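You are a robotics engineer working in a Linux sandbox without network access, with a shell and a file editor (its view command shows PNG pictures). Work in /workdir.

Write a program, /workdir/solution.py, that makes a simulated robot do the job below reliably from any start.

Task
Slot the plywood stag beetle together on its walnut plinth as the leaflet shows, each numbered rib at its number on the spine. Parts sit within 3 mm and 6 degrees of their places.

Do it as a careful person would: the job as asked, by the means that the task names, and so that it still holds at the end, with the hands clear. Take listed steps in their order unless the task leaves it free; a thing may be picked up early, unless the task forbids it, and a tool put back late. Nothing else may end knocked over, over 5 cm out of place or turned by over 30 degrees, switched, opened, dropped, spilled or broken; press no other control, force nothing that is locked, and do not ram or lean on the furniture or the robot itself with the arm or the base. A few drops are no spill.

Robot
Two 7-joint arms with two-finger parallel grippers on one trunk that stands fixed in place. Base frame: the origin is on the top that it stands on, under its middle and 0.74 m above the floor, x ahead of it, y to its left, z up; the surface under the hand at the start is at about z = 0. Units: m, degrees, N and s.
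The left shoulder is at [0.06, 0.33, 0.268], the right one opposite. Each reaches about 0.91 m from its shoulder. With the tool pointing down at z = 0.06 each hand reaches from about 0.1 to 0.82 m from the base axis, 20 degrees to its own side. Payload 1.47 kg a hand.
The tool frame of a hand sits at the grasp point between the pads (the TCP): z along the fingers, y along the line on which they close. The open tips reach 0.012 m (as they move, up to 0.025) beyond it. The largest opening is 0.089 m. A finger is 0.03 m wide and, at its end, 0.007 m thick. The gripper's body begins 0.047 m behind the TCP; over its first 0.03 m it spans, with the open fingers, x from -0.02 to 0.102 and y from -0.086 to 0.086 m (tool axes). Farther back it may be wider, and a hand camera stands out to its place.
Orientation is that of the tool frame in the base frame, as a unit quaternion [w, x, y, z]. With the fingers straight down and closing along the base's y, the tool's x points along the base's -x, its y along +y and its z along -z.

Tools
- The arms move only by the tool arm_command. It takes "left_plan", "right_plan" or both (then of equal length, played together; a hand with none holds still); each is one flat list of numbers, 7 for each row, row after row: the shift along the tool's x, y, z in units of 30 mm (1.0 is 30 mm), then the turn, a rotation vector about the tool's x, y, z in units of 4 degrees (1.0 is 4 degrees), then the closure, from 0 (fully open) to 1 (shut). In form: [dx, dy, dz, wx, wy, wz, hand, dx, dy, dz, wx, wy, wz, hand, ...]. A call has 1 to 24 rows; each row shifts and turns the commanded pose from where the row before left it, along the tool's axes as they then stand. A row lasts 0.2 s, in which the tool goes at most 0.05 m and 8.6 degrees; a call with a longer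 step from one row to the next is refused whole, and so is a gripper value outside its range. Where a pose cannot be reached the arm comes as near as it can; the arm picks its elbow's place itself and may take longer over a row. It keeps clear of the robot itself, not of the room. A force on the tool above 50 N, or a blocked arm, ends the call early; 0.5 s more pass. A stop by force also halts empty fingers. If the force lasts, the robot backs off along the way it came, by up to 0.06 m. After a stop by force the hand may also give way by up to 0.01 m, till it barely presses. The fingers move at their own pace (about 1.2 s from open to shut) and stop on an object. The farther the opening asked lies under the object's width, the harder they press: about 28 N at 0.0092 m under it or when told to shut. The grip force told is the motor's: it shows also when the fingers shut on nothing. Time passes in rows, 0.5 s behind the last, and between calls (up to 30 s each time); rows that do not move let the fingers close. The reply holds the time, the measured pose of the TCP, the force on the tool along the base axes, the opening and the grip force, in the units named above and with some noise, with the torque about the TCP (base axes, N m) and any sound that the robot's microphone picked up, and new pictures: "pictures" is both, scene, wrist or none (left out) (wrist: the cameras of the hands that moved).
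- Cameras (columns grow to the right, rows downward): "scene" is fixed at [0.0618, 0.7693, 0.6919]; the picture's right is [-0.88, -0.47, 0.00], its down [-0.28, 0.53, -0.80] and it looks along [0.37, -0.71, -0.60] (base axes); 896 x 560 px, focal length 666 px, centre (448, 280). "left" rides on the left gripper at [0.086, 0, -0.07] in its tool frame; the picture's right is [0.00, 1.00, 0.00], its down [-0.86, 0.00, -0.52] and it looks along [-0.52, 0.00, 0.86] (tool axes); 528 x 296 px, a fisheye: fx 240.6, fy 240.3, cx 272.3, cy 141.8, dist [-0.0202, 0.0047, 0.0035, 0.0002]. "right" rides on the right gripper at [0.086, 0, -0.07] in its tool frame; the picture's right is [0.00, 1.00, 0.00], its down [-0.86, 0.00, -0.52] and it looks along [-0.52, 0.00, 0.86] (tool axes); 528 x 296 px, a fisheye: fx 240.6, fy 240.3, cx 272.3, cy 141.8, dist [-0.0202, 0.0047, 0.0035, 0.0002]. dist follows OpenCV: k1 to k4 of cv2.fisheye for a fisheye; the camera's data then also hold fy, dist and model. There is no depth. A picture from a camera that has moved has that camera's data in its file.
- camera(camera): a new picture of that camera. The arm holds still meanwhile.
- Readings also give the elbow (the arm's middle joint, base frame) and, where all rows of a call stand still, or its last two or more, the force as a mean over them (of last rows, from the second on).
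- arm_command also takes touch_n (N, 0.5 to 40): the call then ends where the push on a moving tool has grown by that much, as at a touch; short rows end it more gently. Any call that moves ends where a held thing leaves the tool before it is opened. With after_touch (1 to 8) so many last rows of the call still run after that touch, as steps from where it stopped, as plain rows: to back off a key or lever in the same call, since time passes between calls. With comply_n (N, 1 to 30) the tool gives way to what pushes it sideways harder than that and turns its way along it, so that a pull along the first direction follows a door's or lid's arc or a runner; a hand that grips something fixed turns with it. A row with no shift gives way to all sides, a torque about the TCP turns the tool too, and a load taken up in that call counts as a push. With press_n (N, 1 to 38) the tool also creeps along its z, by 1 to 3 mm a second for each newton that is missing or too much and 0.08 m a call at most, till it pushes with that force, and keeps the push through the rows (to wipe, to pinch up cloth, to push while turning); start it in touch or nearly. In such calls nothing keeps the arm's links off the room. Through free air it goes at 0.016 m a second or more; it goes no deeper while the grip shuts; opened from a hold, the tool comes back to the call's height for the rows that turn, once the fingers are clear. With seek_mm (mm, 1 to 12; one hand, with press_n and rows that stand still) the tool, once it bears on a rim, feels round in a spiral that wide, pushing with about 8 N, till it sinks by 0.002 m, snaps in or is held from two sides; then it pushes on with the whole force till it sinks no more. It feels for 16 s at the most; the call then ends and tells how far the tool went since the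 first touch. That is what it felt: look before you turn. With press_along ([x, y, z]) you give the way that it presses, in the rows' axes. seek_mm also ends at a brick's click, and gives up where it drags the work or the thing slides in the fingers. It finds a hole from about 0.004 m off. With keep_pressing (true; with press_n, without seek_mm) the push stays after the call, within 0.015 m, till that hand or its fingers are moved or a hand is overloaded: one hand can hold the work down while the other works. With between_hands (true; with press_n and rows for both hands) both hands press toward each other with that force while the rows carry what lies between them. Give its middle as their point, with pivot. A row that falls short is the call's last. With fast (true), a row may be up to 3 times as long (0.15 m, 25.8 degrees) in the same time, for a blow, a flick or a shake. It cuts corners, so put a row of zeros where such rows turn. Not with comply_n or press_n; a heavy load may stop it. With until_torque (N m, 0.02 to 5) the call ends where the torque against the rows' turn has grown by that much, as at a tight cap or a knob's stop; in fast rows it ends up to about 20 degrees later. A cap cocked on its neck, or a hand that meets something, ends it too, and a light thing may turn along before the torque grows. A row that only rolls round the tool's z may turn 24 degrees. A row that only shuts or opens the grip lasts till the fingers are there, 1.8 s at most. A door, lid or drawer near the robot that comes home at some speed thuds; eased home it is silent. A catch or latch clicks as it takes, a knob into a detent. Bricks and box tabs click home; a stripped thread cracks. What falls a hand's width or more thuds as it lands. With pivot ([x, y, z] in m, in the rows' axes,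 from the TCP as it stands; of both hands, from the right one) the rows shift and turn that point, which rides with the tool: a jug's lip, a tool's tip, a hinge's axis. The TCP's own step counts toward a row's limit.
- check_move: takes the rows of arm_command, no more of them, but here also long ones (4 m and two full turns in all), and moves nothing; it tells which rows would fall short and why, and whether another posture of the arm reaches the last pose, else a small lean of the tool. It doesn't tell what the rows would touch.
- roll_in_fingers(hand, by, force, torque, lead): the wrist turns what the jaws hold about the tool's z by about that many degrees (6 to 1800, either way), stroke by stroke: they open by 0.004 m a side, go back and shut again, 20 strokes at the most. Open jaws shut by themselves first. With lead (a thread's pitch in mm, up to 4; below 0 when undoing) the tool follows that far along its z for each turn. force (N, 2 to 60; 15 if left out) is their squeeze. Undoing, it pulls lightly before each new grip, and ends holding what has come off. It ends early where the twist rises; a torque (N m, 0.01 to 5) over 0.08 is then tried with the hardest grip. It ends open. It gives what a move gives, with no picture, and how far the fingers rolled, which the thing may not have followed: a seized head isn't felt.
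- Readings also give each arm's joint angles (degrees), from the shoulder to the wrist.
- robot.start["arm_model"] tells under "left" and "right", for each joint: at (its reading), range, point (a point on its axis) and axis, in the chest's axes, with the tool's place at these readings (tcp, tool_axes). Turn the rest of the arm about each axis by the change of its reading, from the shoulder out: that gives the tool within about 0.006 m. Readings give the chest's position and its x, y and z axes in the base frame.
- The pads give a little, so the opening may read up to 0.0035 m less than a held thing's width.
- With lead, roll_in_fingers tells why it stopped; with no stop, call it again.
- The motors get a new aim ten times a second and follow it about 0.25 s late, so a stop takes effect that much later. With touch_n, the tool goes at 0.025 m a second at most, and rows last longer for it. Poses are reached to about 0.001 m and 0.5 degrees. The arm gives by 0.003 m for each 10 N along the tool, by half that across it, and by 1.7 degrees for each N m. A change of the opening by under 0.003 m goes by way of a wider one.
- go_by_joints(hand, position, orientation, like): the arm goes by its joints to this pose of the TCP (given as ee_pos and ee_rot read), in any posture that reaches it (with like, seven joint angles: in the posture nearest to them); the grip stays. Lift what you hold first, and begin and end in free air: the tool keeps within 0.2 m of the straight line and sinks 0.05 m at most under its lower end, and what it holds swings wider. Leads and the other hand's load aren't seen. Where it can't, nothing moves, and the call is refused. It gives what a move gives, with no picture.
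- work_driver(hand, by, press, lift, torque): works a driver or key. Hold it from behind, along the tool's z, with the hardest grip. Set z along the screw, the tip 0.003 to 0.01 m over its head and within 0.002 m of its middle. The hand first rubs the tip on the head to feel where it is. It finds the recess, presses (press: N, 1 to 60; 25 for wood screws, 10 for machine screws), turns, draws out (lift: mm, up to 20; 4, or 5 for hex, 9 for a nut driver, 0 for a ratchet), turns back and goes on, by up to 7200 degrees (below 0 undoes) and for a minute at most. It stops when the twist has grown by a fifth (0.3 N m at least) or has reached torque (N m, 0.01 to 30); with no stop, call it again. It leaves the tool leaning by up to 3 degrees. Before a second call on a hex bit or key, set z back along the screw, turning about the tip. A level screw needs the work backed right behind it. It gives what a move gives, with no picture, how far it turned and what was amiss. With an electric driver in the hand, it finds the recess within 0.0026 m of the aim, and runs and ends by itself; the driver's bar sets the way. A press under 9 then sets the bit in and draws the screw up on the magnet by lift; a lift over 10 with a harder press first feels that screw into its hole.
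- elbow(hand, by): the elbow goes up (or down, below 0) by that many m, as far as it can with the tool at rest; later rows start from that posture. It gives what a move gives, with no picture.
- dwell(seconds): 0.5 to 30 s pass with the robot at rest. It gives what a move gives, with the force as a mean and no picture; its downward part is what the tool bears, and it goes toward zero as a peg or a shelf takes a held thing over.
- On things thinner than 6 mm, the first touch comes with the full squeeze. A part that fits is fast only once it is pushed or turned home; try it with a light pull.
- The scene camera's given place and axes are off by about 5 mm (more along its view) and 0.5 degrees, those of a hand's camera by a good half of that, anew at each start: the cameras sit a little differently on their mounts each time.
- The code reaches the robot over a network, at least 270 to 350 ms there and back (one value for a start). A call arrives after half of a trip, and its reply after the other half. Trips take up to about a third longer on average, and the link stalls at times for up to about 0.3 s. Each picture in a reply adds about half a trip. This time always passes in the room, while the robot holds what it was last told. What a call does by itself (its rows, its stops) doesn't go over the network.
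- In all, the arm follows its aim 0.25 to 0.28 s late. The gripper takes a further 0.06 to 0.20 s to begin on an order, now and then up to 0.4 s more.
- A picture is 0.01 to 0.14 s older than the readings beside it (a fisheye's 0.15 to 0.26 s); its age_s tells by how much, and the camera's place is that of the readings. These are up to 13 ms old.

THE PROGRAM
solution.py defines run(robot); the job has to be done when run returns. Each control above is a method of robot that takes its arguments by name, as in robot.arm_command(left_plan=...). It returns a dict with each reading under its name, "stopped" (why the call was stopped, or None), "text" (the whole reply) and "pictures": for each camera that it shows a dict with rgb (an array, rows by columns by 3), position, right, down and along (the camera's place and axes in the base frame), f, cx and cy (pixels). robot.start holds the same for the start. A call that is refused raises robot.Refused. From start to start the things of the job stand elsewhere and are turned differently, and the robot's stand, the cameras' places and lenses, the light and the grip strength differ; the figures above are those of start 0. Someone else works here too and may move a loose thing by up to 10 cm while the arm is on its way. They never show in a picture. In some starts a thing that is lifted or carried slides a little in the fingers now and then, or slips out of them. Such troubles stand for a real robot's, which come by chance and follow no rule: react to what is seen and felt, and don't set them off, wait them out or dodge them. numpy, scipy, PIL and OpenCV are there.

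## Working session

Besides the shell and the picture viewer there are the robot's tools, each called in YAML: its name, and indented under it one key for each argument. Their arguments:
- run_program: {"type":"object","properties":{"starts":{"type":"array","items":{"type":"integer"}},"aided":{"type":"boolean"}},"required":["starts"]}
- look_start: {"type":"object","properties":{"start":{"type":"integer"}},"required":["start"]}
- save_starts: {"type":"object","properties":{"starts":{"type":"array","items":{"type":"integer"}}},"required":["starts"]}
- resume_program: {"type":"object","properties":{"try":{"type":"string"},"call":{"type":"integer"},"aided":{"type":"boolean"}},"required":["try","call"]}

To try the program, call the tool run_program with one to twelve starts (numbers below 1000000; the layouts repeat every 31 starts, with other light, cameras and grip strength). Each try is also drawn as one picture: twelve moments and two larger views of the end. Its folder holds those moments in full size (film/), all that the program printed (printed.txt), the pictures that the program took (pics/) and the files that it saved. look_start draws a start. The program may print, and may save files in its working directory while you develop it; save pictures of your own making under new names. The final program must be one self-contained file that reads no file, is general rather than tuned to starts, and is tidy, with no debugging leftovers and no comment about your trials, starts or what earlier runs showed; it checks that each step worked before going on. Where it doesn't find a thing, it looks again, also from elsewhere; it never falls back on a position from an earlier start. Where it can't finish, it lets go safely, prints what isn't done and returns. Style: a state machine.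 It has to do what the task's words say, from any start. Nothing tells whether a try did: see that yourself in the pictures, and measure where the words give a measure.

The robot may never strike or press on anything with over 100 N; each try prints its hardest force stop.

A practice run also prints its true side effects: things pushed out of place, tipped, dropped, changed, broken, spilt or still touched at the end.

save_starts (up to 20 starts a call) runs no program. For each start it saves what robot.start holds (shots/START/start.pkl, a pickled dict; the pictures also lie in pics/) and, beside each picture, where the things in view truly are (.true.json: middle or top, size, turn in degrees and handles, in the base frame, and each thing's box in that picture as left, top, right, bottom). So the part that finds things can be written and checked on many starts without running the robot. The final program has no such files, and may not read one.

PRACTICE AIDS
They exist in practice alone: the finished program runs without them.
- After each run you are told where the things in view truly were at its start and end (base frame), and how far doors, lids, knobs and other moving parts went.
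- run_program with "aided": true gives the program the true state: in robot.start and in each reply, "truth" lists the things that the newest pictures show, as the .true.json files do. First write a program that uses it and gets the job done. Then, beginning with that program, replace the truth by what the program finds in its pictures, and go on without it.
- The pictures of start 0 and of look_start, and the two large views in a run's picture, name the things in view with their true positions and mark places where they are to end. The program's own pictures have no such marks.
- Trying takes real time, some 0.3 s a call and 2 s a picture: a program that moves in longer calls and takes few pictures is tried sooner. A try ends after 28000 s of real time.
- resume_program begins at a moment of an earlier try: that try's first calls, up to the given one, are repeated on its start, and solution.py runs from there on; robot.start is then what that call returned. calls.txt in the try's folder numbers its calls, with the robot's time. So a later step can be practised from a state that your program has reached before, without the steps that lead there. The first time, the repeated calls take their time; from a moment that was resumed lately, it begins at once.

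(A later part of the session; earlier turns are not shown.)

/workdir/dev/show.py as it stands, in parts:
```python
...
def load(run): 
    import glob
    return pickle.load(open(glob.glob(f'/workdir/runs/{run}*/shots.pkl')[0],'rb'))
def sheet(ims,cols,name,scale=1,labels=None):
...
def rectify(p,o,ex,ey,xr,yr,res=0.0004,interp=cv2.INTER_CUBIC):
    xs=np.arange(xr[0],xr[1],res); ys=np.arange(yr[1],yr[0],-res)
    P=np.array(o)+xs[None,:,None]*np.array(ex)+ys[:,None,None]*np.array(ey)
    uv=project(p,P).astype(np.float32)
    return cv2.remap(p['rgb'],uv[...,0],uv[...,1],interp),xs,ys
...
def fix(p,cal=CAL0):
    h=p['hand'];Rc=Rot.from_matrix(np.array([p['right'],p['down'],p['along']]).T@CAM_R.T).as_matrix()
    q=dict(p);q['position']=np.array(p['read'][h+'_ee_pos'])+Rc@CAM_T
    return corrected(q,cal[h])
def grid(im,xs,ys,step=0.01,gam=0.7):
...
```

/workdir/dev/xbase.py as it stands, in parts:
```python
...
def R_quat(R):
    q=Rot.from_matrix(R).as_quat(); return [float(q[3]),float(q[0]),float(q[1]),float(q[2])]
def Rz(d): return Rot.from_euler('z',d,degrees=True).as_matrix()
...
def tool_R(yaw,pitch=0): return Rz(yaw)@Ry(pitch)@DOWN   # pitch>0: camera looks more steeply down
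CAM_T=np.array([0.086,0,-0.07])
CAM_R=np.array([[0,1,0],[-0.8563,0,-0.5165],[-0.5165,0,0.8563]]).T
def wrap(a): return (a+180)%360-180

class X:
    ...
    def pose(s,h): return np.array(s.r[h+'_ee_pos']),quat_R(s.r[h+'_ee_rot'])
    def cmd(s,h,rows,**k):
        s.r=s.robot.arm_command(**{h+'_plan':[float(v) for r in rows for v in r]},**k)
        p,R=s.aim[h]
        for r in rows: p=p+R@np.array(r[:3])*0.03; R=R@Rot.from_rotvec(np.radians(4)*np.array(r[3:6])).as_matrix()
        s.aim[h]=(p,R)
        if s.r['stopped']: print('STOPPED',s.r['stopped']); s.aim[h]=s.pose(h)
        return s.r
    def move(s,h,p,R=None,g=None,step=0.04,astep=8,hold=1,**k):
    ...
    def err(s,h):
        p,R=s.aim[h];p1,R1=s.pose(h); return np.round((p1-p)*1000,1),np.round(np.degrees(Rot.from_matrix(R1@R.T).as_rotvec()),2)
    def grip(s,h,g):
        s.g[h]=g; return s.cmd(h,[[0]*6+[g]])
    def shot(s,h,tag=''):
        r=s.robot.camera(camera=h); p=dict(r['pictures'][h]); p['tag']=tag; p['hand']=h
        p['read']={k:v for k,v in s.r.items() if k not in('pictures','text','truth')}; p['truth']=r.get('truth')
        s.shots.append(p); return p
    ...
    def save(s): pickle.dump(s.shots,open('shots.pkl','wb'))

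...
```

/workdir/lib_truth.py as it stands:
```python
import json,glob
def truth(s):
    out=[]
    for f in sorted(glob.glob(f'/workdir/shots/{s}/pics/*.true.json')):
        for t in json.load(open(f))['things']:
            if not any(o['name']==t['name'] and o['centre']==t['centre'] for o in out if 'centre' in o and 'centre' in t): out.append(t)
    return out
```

View /workdir/pics/a.png

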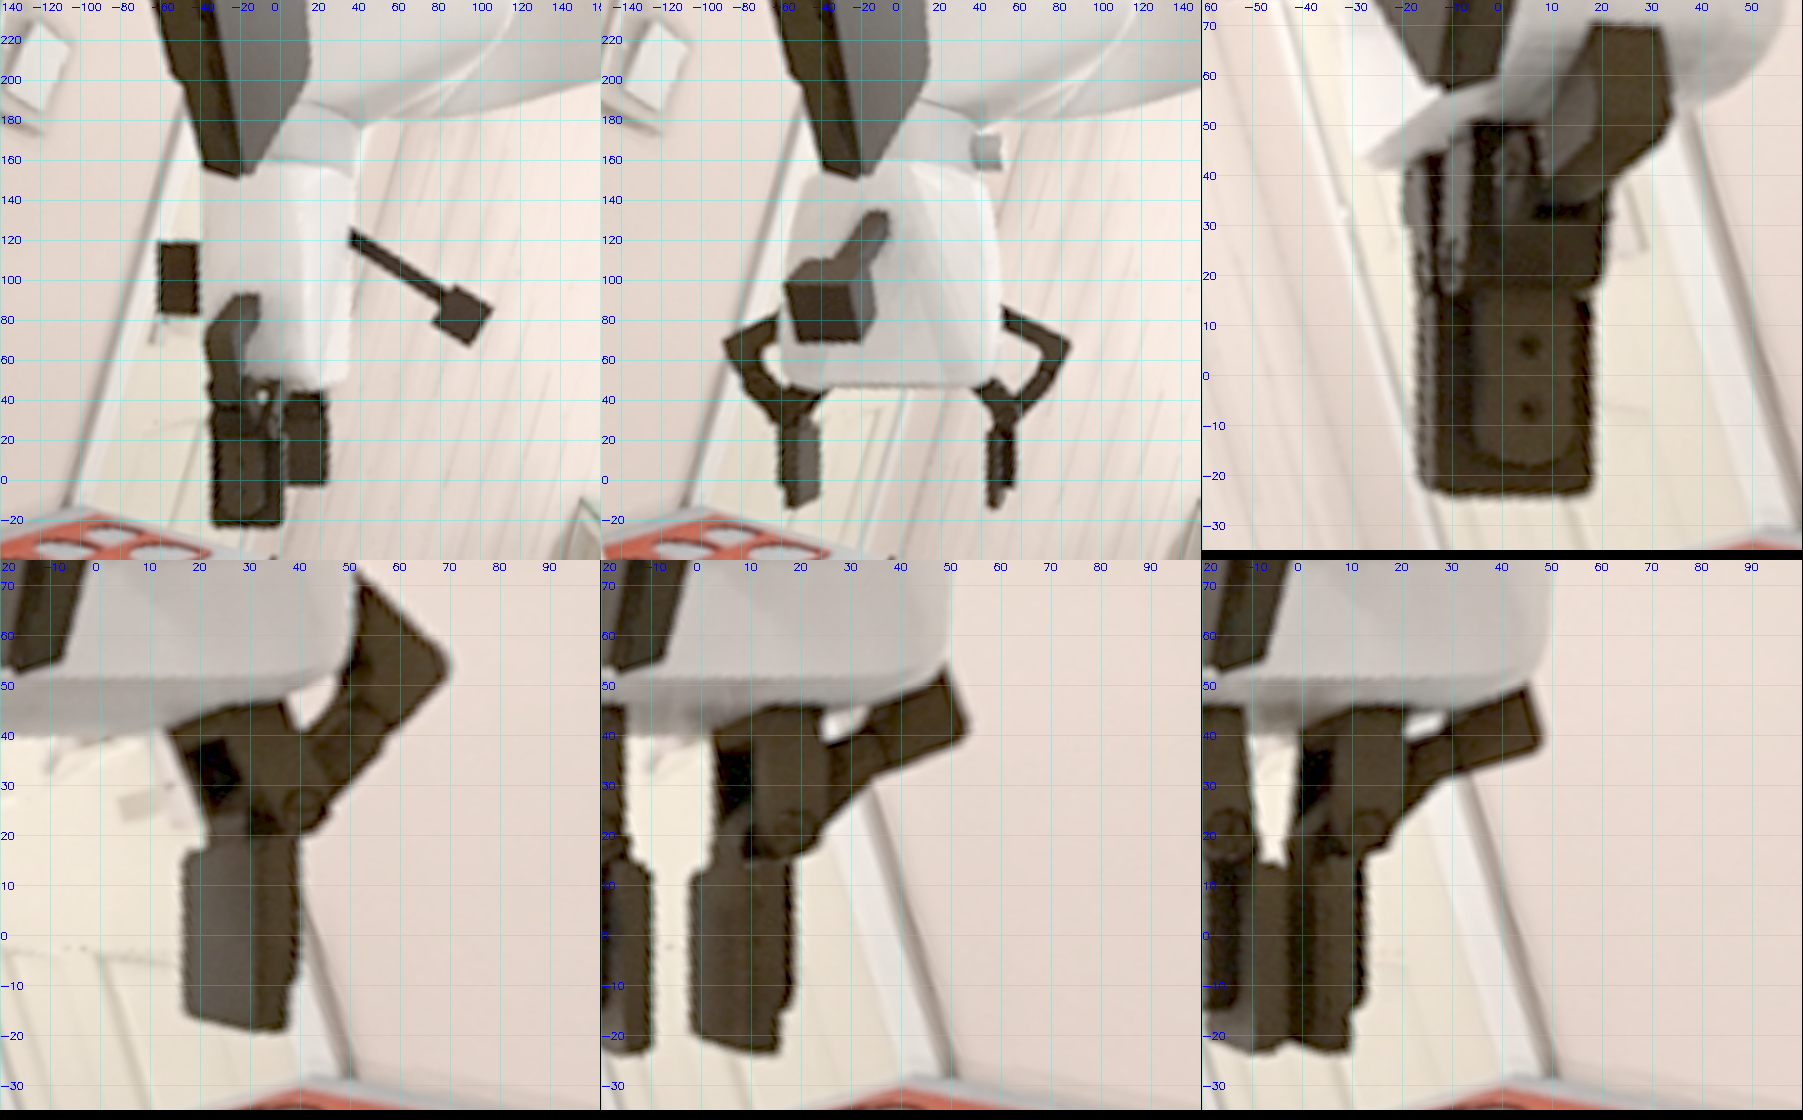

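View /workdir/pics/b.png

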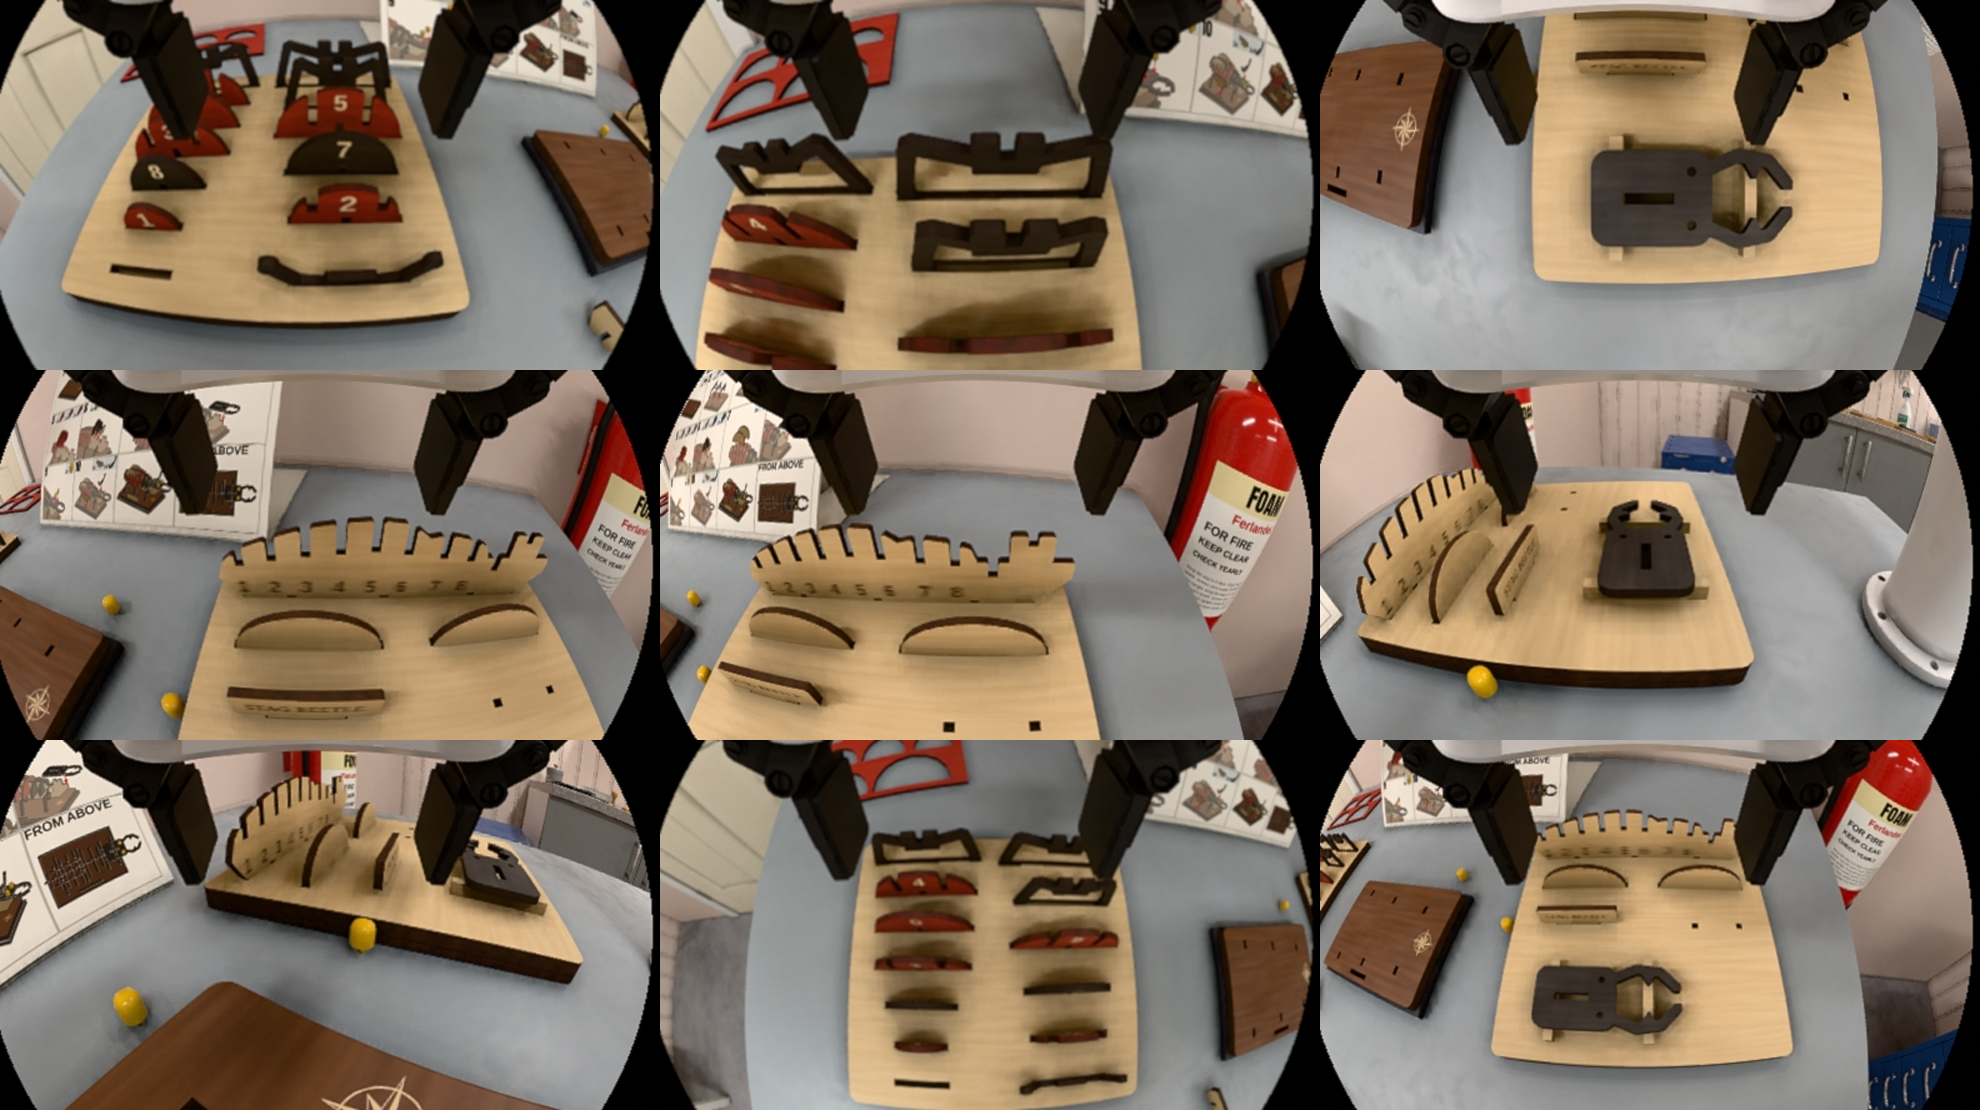

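```bash
cd /workdir
python3 -c "
import sys;sys.path.insert(0,'dev')
from show import *
from lib_truth import *
A=np.array([t['centre'][:2] for t in truth(1) if 'rib' in t['name'] or 'arch' in t['name'] or 'feeler' in t['name']])-[0.363,0.485]
B=np.array([t['centre'][:2] for t in truth(0) if 'rib' in t['name'] or 'arch' in t['name'] or 'feeler' in t['name']])
a=(A-A.mean(0))@[1,1j];b=(B-B.mean(0))@[1,1j];th=np.degrees(np.angle((b*a.conj()).sum()));o=B.mean(0)-Rz(th)[:2,:2]@A.mean(0);print(th,o)
S={p['tag']:fix(p) for p in load('007')}
R=Rz(th-90);i1=grid(*rectify(S['L top'],[*o,0.018],R[:,0],R[:,1],(-0.14,0.14),(-0.14,0.14),0.0003))
R=Rz(-81);i2=grid(*rectify(S['R top'],[0.465,-0.379,0.018],R[:,0],R[:,1],(-0.14,0.14),(-0.24,0.04),0.0003))
sheet([i1,i2],2,'a')
"
```

```text
-2.7431094195008234 [0.36600859 0.29485894]
```

View /workdir/pics/a.png

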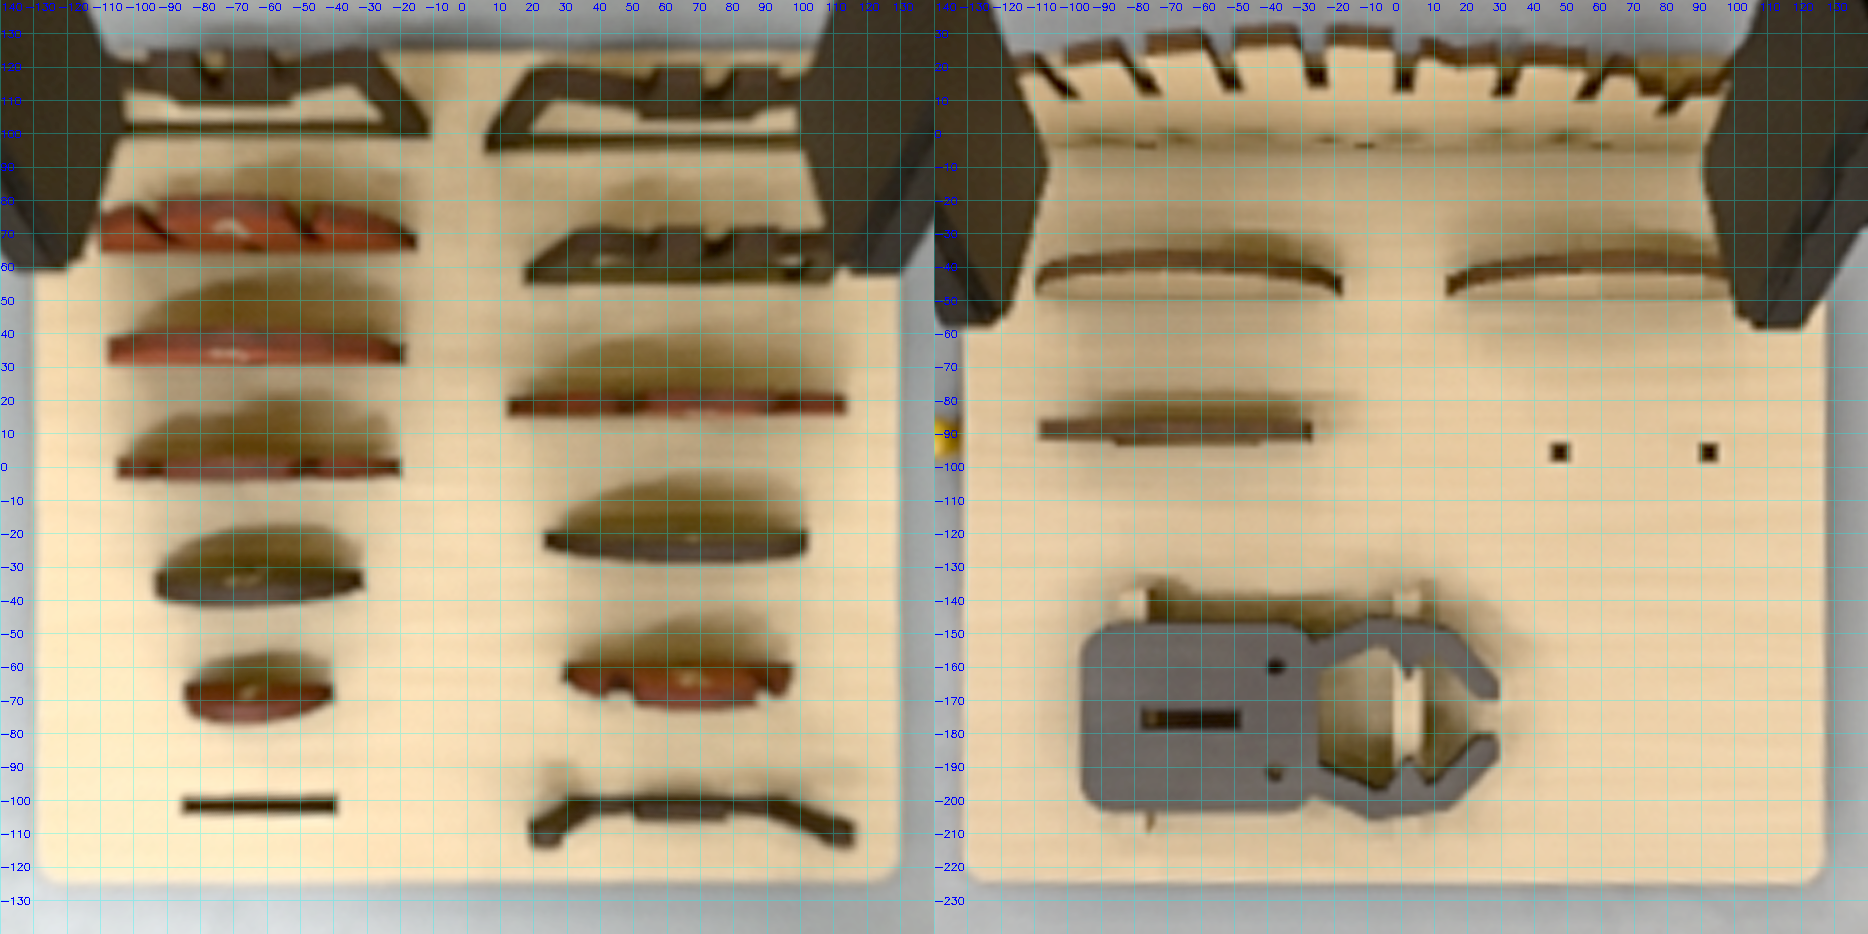

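```bash
cd /workdir
python3 - <<'E'
import sys;sys.path.insert(0,'dev')
from xbase import *
np.set_printoptions(suppress=True,linewidth=200,precision=4)
for s in (0,5):
  d=pickle.load(open(f'shots/{s}/start.pkl','rb'))
  for h in('left','right'):
    m=d['arm_model'][h];R=np.eye(3);t=np.zeros(3)
    out=[]
    for a,p,w in zip(m['at'],m['point'],m['axis']):
        p=np.array(p);w=np.array(w)/np.linalg.norm(w)
        out.append((np.round(R@p+t,4).tolist(),np.round(R@w,3).tolist()))
        Ri=Rot.from_rotvec(-np.radians(a)*w).as_matrix(); t=t+R@(p-Ri@p);R=R@Ri
    if s==0:
        for o in out: print(h,o)
    print(R@m['tcp']+t,(R@np.array(m['tool_axes']).T).round(3).tolist())
E
```

```text
left ([0.06, 0.33, 0.0], [0.0, 0.0, -1.0])
left ([0.06, 0.33, 0.0], [0.0, 1.0, 0.0])
left ([0.06, 0.33, 0.293], [-0.0, 0.0, -1.0])
left ([0.1126, 0.33, 0.2931], [0.0, 1.0, -0.0])
left ([0.0351, 0.33, 0.6356], [-0.0, -0.0, -1.0])
left ([0.0351, 0.33, 0.6356], [0.0, 1.0, -0.0])
left ([-0.0408, 0.33, 0.7326], [-0.0, -0.0, -1.0])
[-0.0408  0.33    0.8824] [[-1.0, 0.0, 0.0], [-0.0, -1.0, 0.0], [0.0, 0.0, 1.0]]
right ([0.06, -0.33, 0.0], [0.0, 0.0, 1.0])
right ([0.06, -0.33, 0.0], [-0.0, 1.0, 0.0])
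right ([0.0601, -0.3299, 0.293], [-0.0, 0.0, 1.0])
right ([0.1126, -0.3301, 0.293], [-0.0, 1.0, -0.0])
right ([0.0351, -0.33, 0.6355], [-0.0, 0.0, 1.0])
right ([0.0351, -0.33, 0.6355], [-0.0, 1.0, -0.0])
right ([-0.0409, -0.33, 0.7325], [0.0, 0.0, 1.0])
[-0.0409 -0.33    0.8823] [[-1.0, 0.0, 0.0], [-0.0, -1.0, 0.0], [0.0, 0.0, 1.0]]
[-0.041   0.33    0.8823] [[-1.0, 0.0, -0.0], [-0.0, -1.0, -0.0], [-0.0, -0.0, 1.0]]
[-0.041  -0.33    0.8823] [[-1.0, -0.0, -0.0], [0.0, -1.0, 0.0], [-0.0, 0.0, 1.0]]
```

```bash
cd /workdir && cat >> dev/xbase.py <<'E'

UPPER=np.array([0.0525,0,0.293]);FORE=np.array([-0.0775,0,0.3425]);HAND=np.array([-0.076,0,0.2468])
LIM=np.array([[-175.0,175.0],[-116.0,118.0],[-175.0,175.0],[-3.0,181.0],[-175.0,175.0],[-95.0,178.0],[-175.0,175.0]])
SH={'left':np.array([0.06,0.33,0.268]),'right':np.array([0.06,-0.33,0.268])}
SG={'left':np.array([-1,1,-1,1,-1,1,-1]),'right':np.ones(7)}
def spin(a,i,j):
    a=np.radians(np.asarray(a,float));R=np.zeros(a.shape+(3,3));R[...,3-i-j,3-i-j]=1
    R[...,i,i]=R[...,j,j]=np.cos(a);R[...,j,i]=np.sin(a);R[...,i,j]=-np.sin(a);return R
def rz(a): return spin(a,0,1)
def ry(a): return spin(a,2,0)
def fk(h,q):
    q=np.asarray(q)*SG[h]
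    R3=rz(q[...,0])@ry(q[...,1])@rz(q[...,2]);E=SH[h]+R3@UPPER;R4=R3@ry(q[...,3]);W=E+R4@FORE
    R6=R4@rz(q[...,4])@ry(q[...,5]);return W+R6@HAND,R6@rz(q[...,6]+180),E,W
def ik(h,p,R):
    q7=np.arange(-174,174.1,1.0);R6=R@rz(-q7-180);v=np.einsum('nji,nj->ni',R6,SH[h]-(p-R6@HAND))
    a,b=np.linalg.norm(UPPER),np.linalg.norm(FORE)
    out=[]
    with np.errstate(invalid='ignore'):
        q4=np.degrees(np.arccos(((v**2).sum(1)-a*a-b*b)/(2*a*b))+math.atan2(UPPER[0],UPPER[2])-math.atan2(FORE[0],FORE[2]))
        u=-(ry(-q4)@UPPER+FORE)
        for s in(1,-1):
            q6=np.degrees(s*np.arccos(u[:,2]/np.hypot(v[:,0],v[:,2]))-np.arctan2(v[:,0],v[:,2]))
            w=np.einsum('nij,nj->ni',ry(q6),v);q5=np.degrees(np.arctan2(0,u[:,0])-np.arctan2(w[:,1],w[:,0]))
            R3=R6@ry(-q6)@rz(-q5)@ry(-q4)
            for t in(1,-1):
                out.append(np.c_[np.degrees([np.arctan2(t*R3[:,1,2],t*R3[:,0,2]),t*np.arccos(R3[:,2,2]),np.arctan2(t*R3[:,2,1],-t*R3[:,2,0])]).T,q4,wrap(q5),wrap(q6),q7])
        Q=np.concatenate(out)*SG[h]
        return Q[((Q>LIM[:,0])&(Q<LIM[:,1])).all(1)]
def best_q(h,p,R):
    Q=ik(h,np.array(p),R)
    if not len(Q): return None
    m=np.minimum(Q-LIM[:,0],LIM[:,1]-Q)
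    c=(Q[:,2]/40)**2+(np.clip(25-m,0,None)**2).sum(1)/100
    return Q[c.argmin()]
def go(x,h,p,R):
    q=best_q(h,p,R);t=x.r['time']
    x.r=x.robot.go_by_joints(hand=h,position=[float(v) for v in p],orientation=R_quat(R),like=[float(v) for v in q]);x.aim[h]=(np.array(p,float),R)
    print('go',round(x.r['time']-t,1),np.round(q),np.round(x.r[h+'_joint angles']-q),*x.err(h),x.r['stopped'])
def goloook(x,h,target,dist,yaw,pitch):
    R=tool_R(yaw,pitch); c=np.array(target)-dist*(R@CAM_R)[:,2]; go(x,h,c-R@CAM_T,R)
E
cat > dev/e4.py <<'E'
def run(robot):
    x=X(robot); t0=time.time()
    np.set_printoptions(suppress=True,linewidth=200)
    RL=Rz(-92.743);OL=np.array([0.36601,0.29486,0])
    parts=[('wide',63,98,65,18),('medium',-63,102,65,18),('narrow',63,58,65,18),('rib1',-63,-68,38,14),('rib2',63,-62,46,14),('rib3',-63,0,53,14),('rib4',-63,68,57,14),('rib5',63,18,59,14),('rib6',-63,34,57,14),('rib7',63,-22,50,14),('rib8',-63,-34,46,14),('feeler',63,-102,26,6.5)]
    x.grip('left',0.8)
    goloook(x,'right',[0.36,0.10,0.2],0.16,90,-59)
    log={}
    for n,px,py,top,deep in parts:
        p=OL+RL@np.array([px,py,top-deep+25])/1000;R=tool_R(87.257)
        go(x,'left',[p[0],p[1],0.2],R)
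        x.move('left',p+[0,0,0.03],hold=0); x.move('left',p,step=0.01,hold=0)
        e0=x.err('left')
        x.grip('left',1); x.cmd('left',[[0]*6+[1]]*3)
        print(n,*e0,*x.err('left'),x.r['left_mean force'],x.r['left_grip_width'],x.r['left_gripper_force'])
        log[n]=x.pose('left')
        x.shot('left',n+' grasp')
        x.move('left',p+[0,0,0.02],step=0.005,hold=0); x.move('left',[p[0],p[1],0.2],hold=0)
        go(x,'left',[0.36,0.10,0.235],tool_R(180)); x.shot('right',n+' a'); x.shot('left',n+' own')
        x.move('left',[0.36,0.10,0.235],tool_R(0),astep=20); x.shot('right',n+' b')
        go(x,'left',[p[0],p[1],0.2],R)
        x.move('left',p+[0,0,0.025],hold=0);x.move('left',p+[0,0,0.016],hold=0); e0=x.err('left')
        x.move('left',p-[0,0,0.003],step=0.003,hold=0,touch_n=6)
        print('  back',*e0,np.round((x.pose('left')[0]-log[n][0])*1000,1),x.r['left_force'],x.r.get('sound'))
        x.grip('left',0.8); x.move('left',[p[0],p[1],0.2],hold=0)
    x.save(); pickle.dump(log,open('log.pkl','wb')); print(time.time()-t0)
E
cat dev/xbase.py dev/e4.py > solution.py; python3 - <<'E'
import sys;sys.path.insert(0,'dev')
from xbase import *
np.set_printoptions(suppress=True,linewidth=200,precision=4)
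d=pickle.load(open(f'shots/0/start.pkl','rb'))
for h in('left','right'):
    q=d[h+'_joint angles'];p,R,E,W=fk(h,q);print(p,d[h+'_ee_pos']);Q=ik(h,p,R);print(len(Q),Q[np.abs(Q-q).sum(1).argmin()],q,best_q(h,p,R),np.abs(fk(h,Q)[0]-p).max())
R=tool_R(90,-59); c=np.array([0.36,0.10,0.2])-.16*(R@CAM_R)[:,2];print(best_q('right',c-R@CAM_T,R),c-R@CAM_T)
E
```

```text
[0.3708 0.1266 0.339 ] [0.3706, 0.1264, 0.3389]
440 [  59.2479  -22.5751  -20.9783  119.2859   -7.914    81.9647 -139.    ] [58.0, -22.4, -20.0, 119.3, -7.5, 81.9, -139.4] [  32.1232  -20.7923    0.8469  119.4239    0.3732   81.3334 -147.    ] 4.163336342344337e-16
[ 0.44   -0.2611  0.337 ] [0.4397, -0.2605, 0.3367]
407 [  85.6567  -39.0818  -53.6539  115.3135  -30.4939   90.3286 -141.    ] [85.8, -39.2, -53.7, 115.3, -30.6, 90.4, -140.9] [ 140.158   -93.3235  -34.4948  107.8223  -70.7991  143.2113 -104.    ] 3.885780586188048e-16
[ 55.2138 -12.96   -16.1646 143.9985  85.0301  39.1168  61.    ] [0.36   0.0443 0.2374]
```

run_program:
  starts: [0]
  aided: true

```text
start 0: the program crashed; ended at 136 s after 87 calls; force stops 2, the hardest at 70 N; side effects: beetle rib2 is still touched; picture: runs/008_start0/film.png
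truly, at the start (base frame, m): walnut plinth middle [0.31, -0.072, 0.012], turned -91.0 degrees; wide leg arch middle [0.461, 0.227, 0.036], turned -93.0 degrees; medium leg arch middle [0.471, 0.353, 0.035], turned -93.0 degrees; narrow leg arch middle [0.421, 0.229, 0.035], turned -93.0 degrees; shell rib middle [0.301, 0.361, 0.022], turned -93.0 degrees; shell rib middle [0.301, 0.235, 0.026], turned -93.0 degrees; shell rib middle [0.369, 0.358, 0.03], turned -93.0 degrees; shell rib middle [0.437, 0.355, 0.032], turned -93.0 degrees; shell rib middle [0.381, 0.231, 0.033], turned -93.0 degrees; shell rib middle [0.403, 0.356, 0.032], turned -93.0 degrees; chest rib middle [0.341, 0.233, 0.028], turned -93.0 degrees; chest rib middle [0.335, 0.359, 0.026], turned -93.0 degrees; neck piece middle [0.189, 0.055, 0.012], turned 28.0 degrees; feeler piece middle [0.261, 0.237, 0.023], turned -93.0 degrees; spine piece middle [0.465, -0.379, 0.042], turned -81.0 degrees; wing rail middle [0.411, -0.323, 0.026], turned -81.0 degrees
truly, at the end (base frame, m): walnut plinth middle [0.31, -0.072, 0.012], turned -91.0 degrees; wide leg arch middle [0.461, 0.228, 0.036], turned -93.0 degrees; medium leg arch middle [0.471, 0.36, 0.041], turned -92.0 degrees; narrow leg arch middle [0.421, 0.229, 0.035], turned -93.0 degrees; shell rib middle [0.301, 0.364, 0.027], turned -93.0 degrees; shell rib middle [0.3, 0.234, 0.17], turned -93.0 degrees; shell rib middle [0.369, 0.358, 0.03], turned -93.0 degrees; shell rib middle [0.437, 0.355, 0.032], turned -93.0 degrees; shell rib middle [0.381, 0.231, 0.033], turned -93.0 degrees; shell rib middle [0.403, 0.356, 0.032], turned -93.0 degrees; chest rib middle [0.341, 0.233, 0.028], turned -93.0 degrees; chest rib middle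 [0.335, 0.359, 0.026], turned -93.0 degrees; neck piece middle [0.189, 0.055, 0.012], turned 28.0 degrees; feeler piece middle [0.261, 0.237, 0.023], turned -93.0 degrees; wing rail middle [0.411, -0.323, 0.026], turned -81.0 degrees; title plate middle [0.366, -0.33, 0.022], turned -81.0 degrees
4 -0.6] [ 0.    0.   -0.17] [-0.5 -2.3 -0.4] [ 0.08 -0.08 -0.17] [0.09, -0.18, -0.13] 0.006 27.6
miss left [ 0.0015 -0.0013 -0.0013] 0.21 [-7.0, -28.0, -0.1, 173.2, 0.0, 34.7, -100.0]
go 4.5 [ 36. -18.   2. 134.   1.  64.  37.] [-2.  0.  1.  0.  0. -0. -0.] [ 0.5 -0.1 -0.1] [-0.11 -0.11 -0.11] None
STOPPED stopped in row 9 (left hand): the force on the tool passed its limit at 58 N (the readings are from after the stop) (hand on the other arm); the commanded pose is now the measured one
miss left [ 0.0156 -0.0021  0.0057] 44.24 [52.9, -11.6, -16.6, 125.8, -1.0, 70.6, -99.0]
go 2.9 [  -7.  -47.   -0.  160.   -0.   68. -100.] [-1.  0.  1. -0.  1.  0. -1.] [0.2 0.4 0.1] [-0.16  0.   -0.17] None
miss left [ 0.0009  0.0012 -0.0021] 0.37 [-7.2, -26.6, -0.6, 173.3, -0.1, 33.4, -100.7]
STOPPED stopped in row 4 (left hand): the force on the tool changed by as much as was asked; the commanded pose now lies on the row's line, as far along as the tool got
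miss left [0.0002 0.0011 0.0125] 0.24 [-7.2, -25.7, -0.7, 173.7, -0.1, 32.1, -100.6]
  back [ 0.9  1.2 -2.1] [-0.32  0.01 -0.17] [0.7 3.4 9.9] [0.1, 0.1, -0.1] None
miss left [-0.0009 -0.0014 -0.0014] 0.16 [-6.0, -47.5, -1.1, 160.0, -0.6, 67.4, -99.5]
go 1.6 [ 22. -43.  -0. 157.  -0.  65. -71.] [ 1.  0. -0. -0. -0. -0.  0.] [ 0.5 -0.4 -0.2] [ 0.16 -0.   -0.17] None
rib2 [-0.8 -1.6 -0.2] [ 0.08  0.08 -0.01] [-0.7 -1.6  0. ] [ 0.    0.   -0.01] [1.05, -0.06, 0.12] 0.0058 27.3
miss left [-0.0013 -0.0029  0.0009] 0.01 [23.2, -42.8, -0.9, 157.2, -0.7, 65.7, -70.0]
Traceback (most recent call last):
  File "solution.py", line 137, in run
    go(x,'left',[0.36,0.10,0.235],tool_R(180)); x.shot('right',n+' a'); x.shot('left',n+' own')
    ~~^^^^^^^^^^^^^^^^^^^^^^^^^^^^^^^^^^^^^^^^
  File "solution.py", line 115, in go
    x.r=x.robot.go_by_joints(hand=h,position=[float(v) for v in p],orientation=R_quat(R),like=[float(v) for v in q]);x.aim[h]=(np.array(p,float),R)
        ~~~~~~~~~~~~~~~~~~~~^^^^^^^^^^^^^^^^^^^^^^^^^^^^^^^^^^^^^^^^^^^^^^^^^^^^^^^^^^^^^^^^^^^^^^^^^^^^^^^^^^^^^^^^
Refused: it found no way there; nothing moved
```

```bash
cd /workdir; grep -v miss runs/008*/printed.txt | cut -c1-170 | head -42; ls runs/008*/pics | grep png | tr '\n' ' '; python3 -c "
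import sys;sys.path.insert(0,'dev')
from show import *
import glob
F=sorted(glob.glob('runs/008*/pics/*.png'))[3:]
sheet([np.array(Image.open(f))[::-1,::-1] for f in F[:3]+F[12:15]],3,'a',1.2)
"
```

```text
go 5.0 [ 55. -13. -16. 144.  85.  39.  61.] [-1.  0.  1.  0.  0.  0. -0.] [ 0.4 -0.2 -0.2] [ 0.26  0.19 -0.17] None
go 2.2 [ 17.  -9.  -3. 131.  -0.  57. -78.] [ 1. -0. -1.  0. -0. -0.  0.] [0.2 0.1 0.2] [-0.   -0.16  0.15] None
wide [-0.2  0.1  0.2] [ 0.08 -0.08 -0.01] [0.2 0.2 1.1] [ 0.08 -0.08 -0.01] [0.34, -0.14, 0.15] 0.0059 28.1
go 3.3 [ 36. -18.   2. 134.   1.  64.  37.] [-1. -0.  1.  0.  1. -0. -0.] [ 0.  -0.3 -0.1] [-0.23  0.   -0.11] None
STOPPED stopped in row 8 (right hand): the force on the tool passed its limit at 70 N (the readings are from after the stop) (hand on the other arm); the commanded pose i
go 2.3 [ 17.  -9.  -3. 131.  -0.  57. -78.] [ 1.  0. -1. -0. -0.  0.  0.] [ 0.3 -0.  -0.2] [ 0.    0.16 -0.01] None
STOPPED stopped in row 5 (left hand): the force on the tool changed by as much as was asked; the commanded pose now lies on the row's line, as far along as the tool got
  back [1.6 0.2 0.9] [-0.16  0.   -0.01] [0.6 0.  8.7] [0.2, 0.0, 0.3] None
go 2.2 [ -4.  -9.   0. 132.   0.  57. -96.] [ 1.  0. -1. -0. -0.  0.  0.] [-0.  -0.3  0. ] [ 0.    0.16 -0.01] None
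medium [-0.4  0.7  0. ] [ 0.    0.   -0.01] [-0.5  0.7 -0.2] [ 0.    0.16 -0.01] [0.14, 0.25, -0.06] 0.0061 27.6
go 3.6 [ 36. -18.   2. 134.   1.  64.  37.] [-3.  0.  2. -0.  1.  0. -1.] [0.2 0.1 0. ] [0.   0.34 0.  ] None
go 2.9 [ -4.  -9.   0. 132.   0.  57. -96.] [ 2.  0. -2. -0. -0.  0. -0.] [0.7 0.3 0.4] [-0.24  0.09 -0.26] None
STOPPED stopped in row 4 (left hand): the force on the tool changed by as much as was asked; the commanded pose now lies on the row's line, as far along as the tool got
  back [-0.2  0.2  0.5] [0.   0.   0.23] [ 0.3 -0.5 14.7] [0.7, 0.0, 1.0] None
go 1.6 [ 16. -16.  -0. 139.  -0.  58. -77.] [-0. -0.  0.  0.  0. -0. -0.] [-0.2 -0.1  0. ] [-0.   -0.16 -0.17] None
narrow [-0.1  2.1 -1.4] [-0.16  0.   -0.01] [-0.1  2.3 -1.2] [-0.08 -0.08 -0.01] [0.1, -0.2, 0.0] 0.0063 27.9
go 3.3 [ 36. -18.   2. 134.   1.  64.  37.] [-2.  0.  2. -0.  1.  0. -0.] [ 0.3 -0.6  0.8] [ 0.11 -0.   -0.11] None
go 2.7 [ 16. -16.  -0. 139.  -0.  58. -77.] [ 1.  0. -1. -0. -0.  0.  0.] [-0.1  0.  -0.2] [0.09 0.24 0.15] None
STOPPED stopped in row 3 (left hand): the force on the tool changed by as much as was asked; the commanded pose now lies on the row's line, as far along as the tool got
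  back [-1.6  0.3 -1.2] [ 0.09  0.24 -0.01] [-1.  -2.  14.6] [-0.5, 0.4, 0.4] None
go 2.4 [  -7.  -47.   -0.  160.   -0.   68. -100.] [-1.  0.  1. -0.  1. -0. -1.] [ 0.6 -0.5  0. ] [-0.24 -0.08 -0.17] None
rib1 [-0.6 -2.4 -0.6] [ 0.    0.   -0.17] [-0.5 -2.3 -0.4] [ 0.08 -0.08 -0.17] [0.09, -0.18, -0.13] 0.006 27.6
go 4.5 [ 36. -18.   2. 134.   1.  64.  37.] [-2.  0.  1.  0.  0. -0. -0.] [ 0.5 -0.1 -0.1] [-0.11 -0.11 -0.11] None
STOPPED stopped in row 9 (left hand): the force on the tool passed its limit at 58 N (the readings are from after the stop) (hand on the other arm); the commanded pose is
go 2.9 [  -7.  -47.   -0.  160.   -0.   68. -100.] [-1.  0.  1. -0.  1.  0. -1.] [0.2 0.4 0.1] [-0.16  0.   -0.17] None
STOPPED stopped in row 4 (left hand): the force on the tool changed by as much as was asked; the commanded pose now lies on the row's line, as far along as the tool got
  back [ 0.9  1.2 -2.1] [-0.32  0.01 -0.17] [0.7 3.4 9.9] [0.1, 0.1, -0.1] None
go 1.6 [ 22. -43.  -0. 157.  -0.  65. -71.] [ 1.  0. -0. -0. -0. -0.  0.] [ 0.5 -0.4 -0.2] [ 0.16 -0.   -0.17] None
rib2 [-0.8 -1.6 -0.2] [ 0.08  0.08 -0.01] [-0.7 -1.6  0. ] [ 0.    0.   -0.01] [1.05, -0.06, 0.12] 0.0058 27.3
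Traceback (most recent call last):
  File "solution.py", line 137, in run
    go(x,'left',[0.36,0.10,0.235],tool_R(180)); x.shot('right',n+' a'); x.shot('left',n+' own')
    ~~^^^^^^^^^^^^^^^^^^^^^^^^^^^^^^^^^^^^^^^^
  File "solution.py", line 115, in go
    x.r=x.robot.go_by_joints(hand=h,position=[float(v) for v in p],orientation=R_quat(R),like=[float(v) for v in q]);x.aim[h]=(np.array(p,float),R)
        ~~~~~~~~~~~~~~~~~~~~^^^^^^^^^^^^^^^^^^^^^^^^^^^^^^^^^^^^^^^^^^^^^^^^^^^^^^^^^^^^^^^^^^^^^^^^^^^^^^^^^^^^^^^^
000_left.png 000_right.png 000_scene.png 010_left.png 015_right.png 017_left.png 019_right.png 035_left.png 040_right.png 041_left.png 043_right.png 058_left.png 063_right.png 065_left.png 067_right.png 082_left.png 088_right.png 089_left.png 091_right.png 106_left.png 
```

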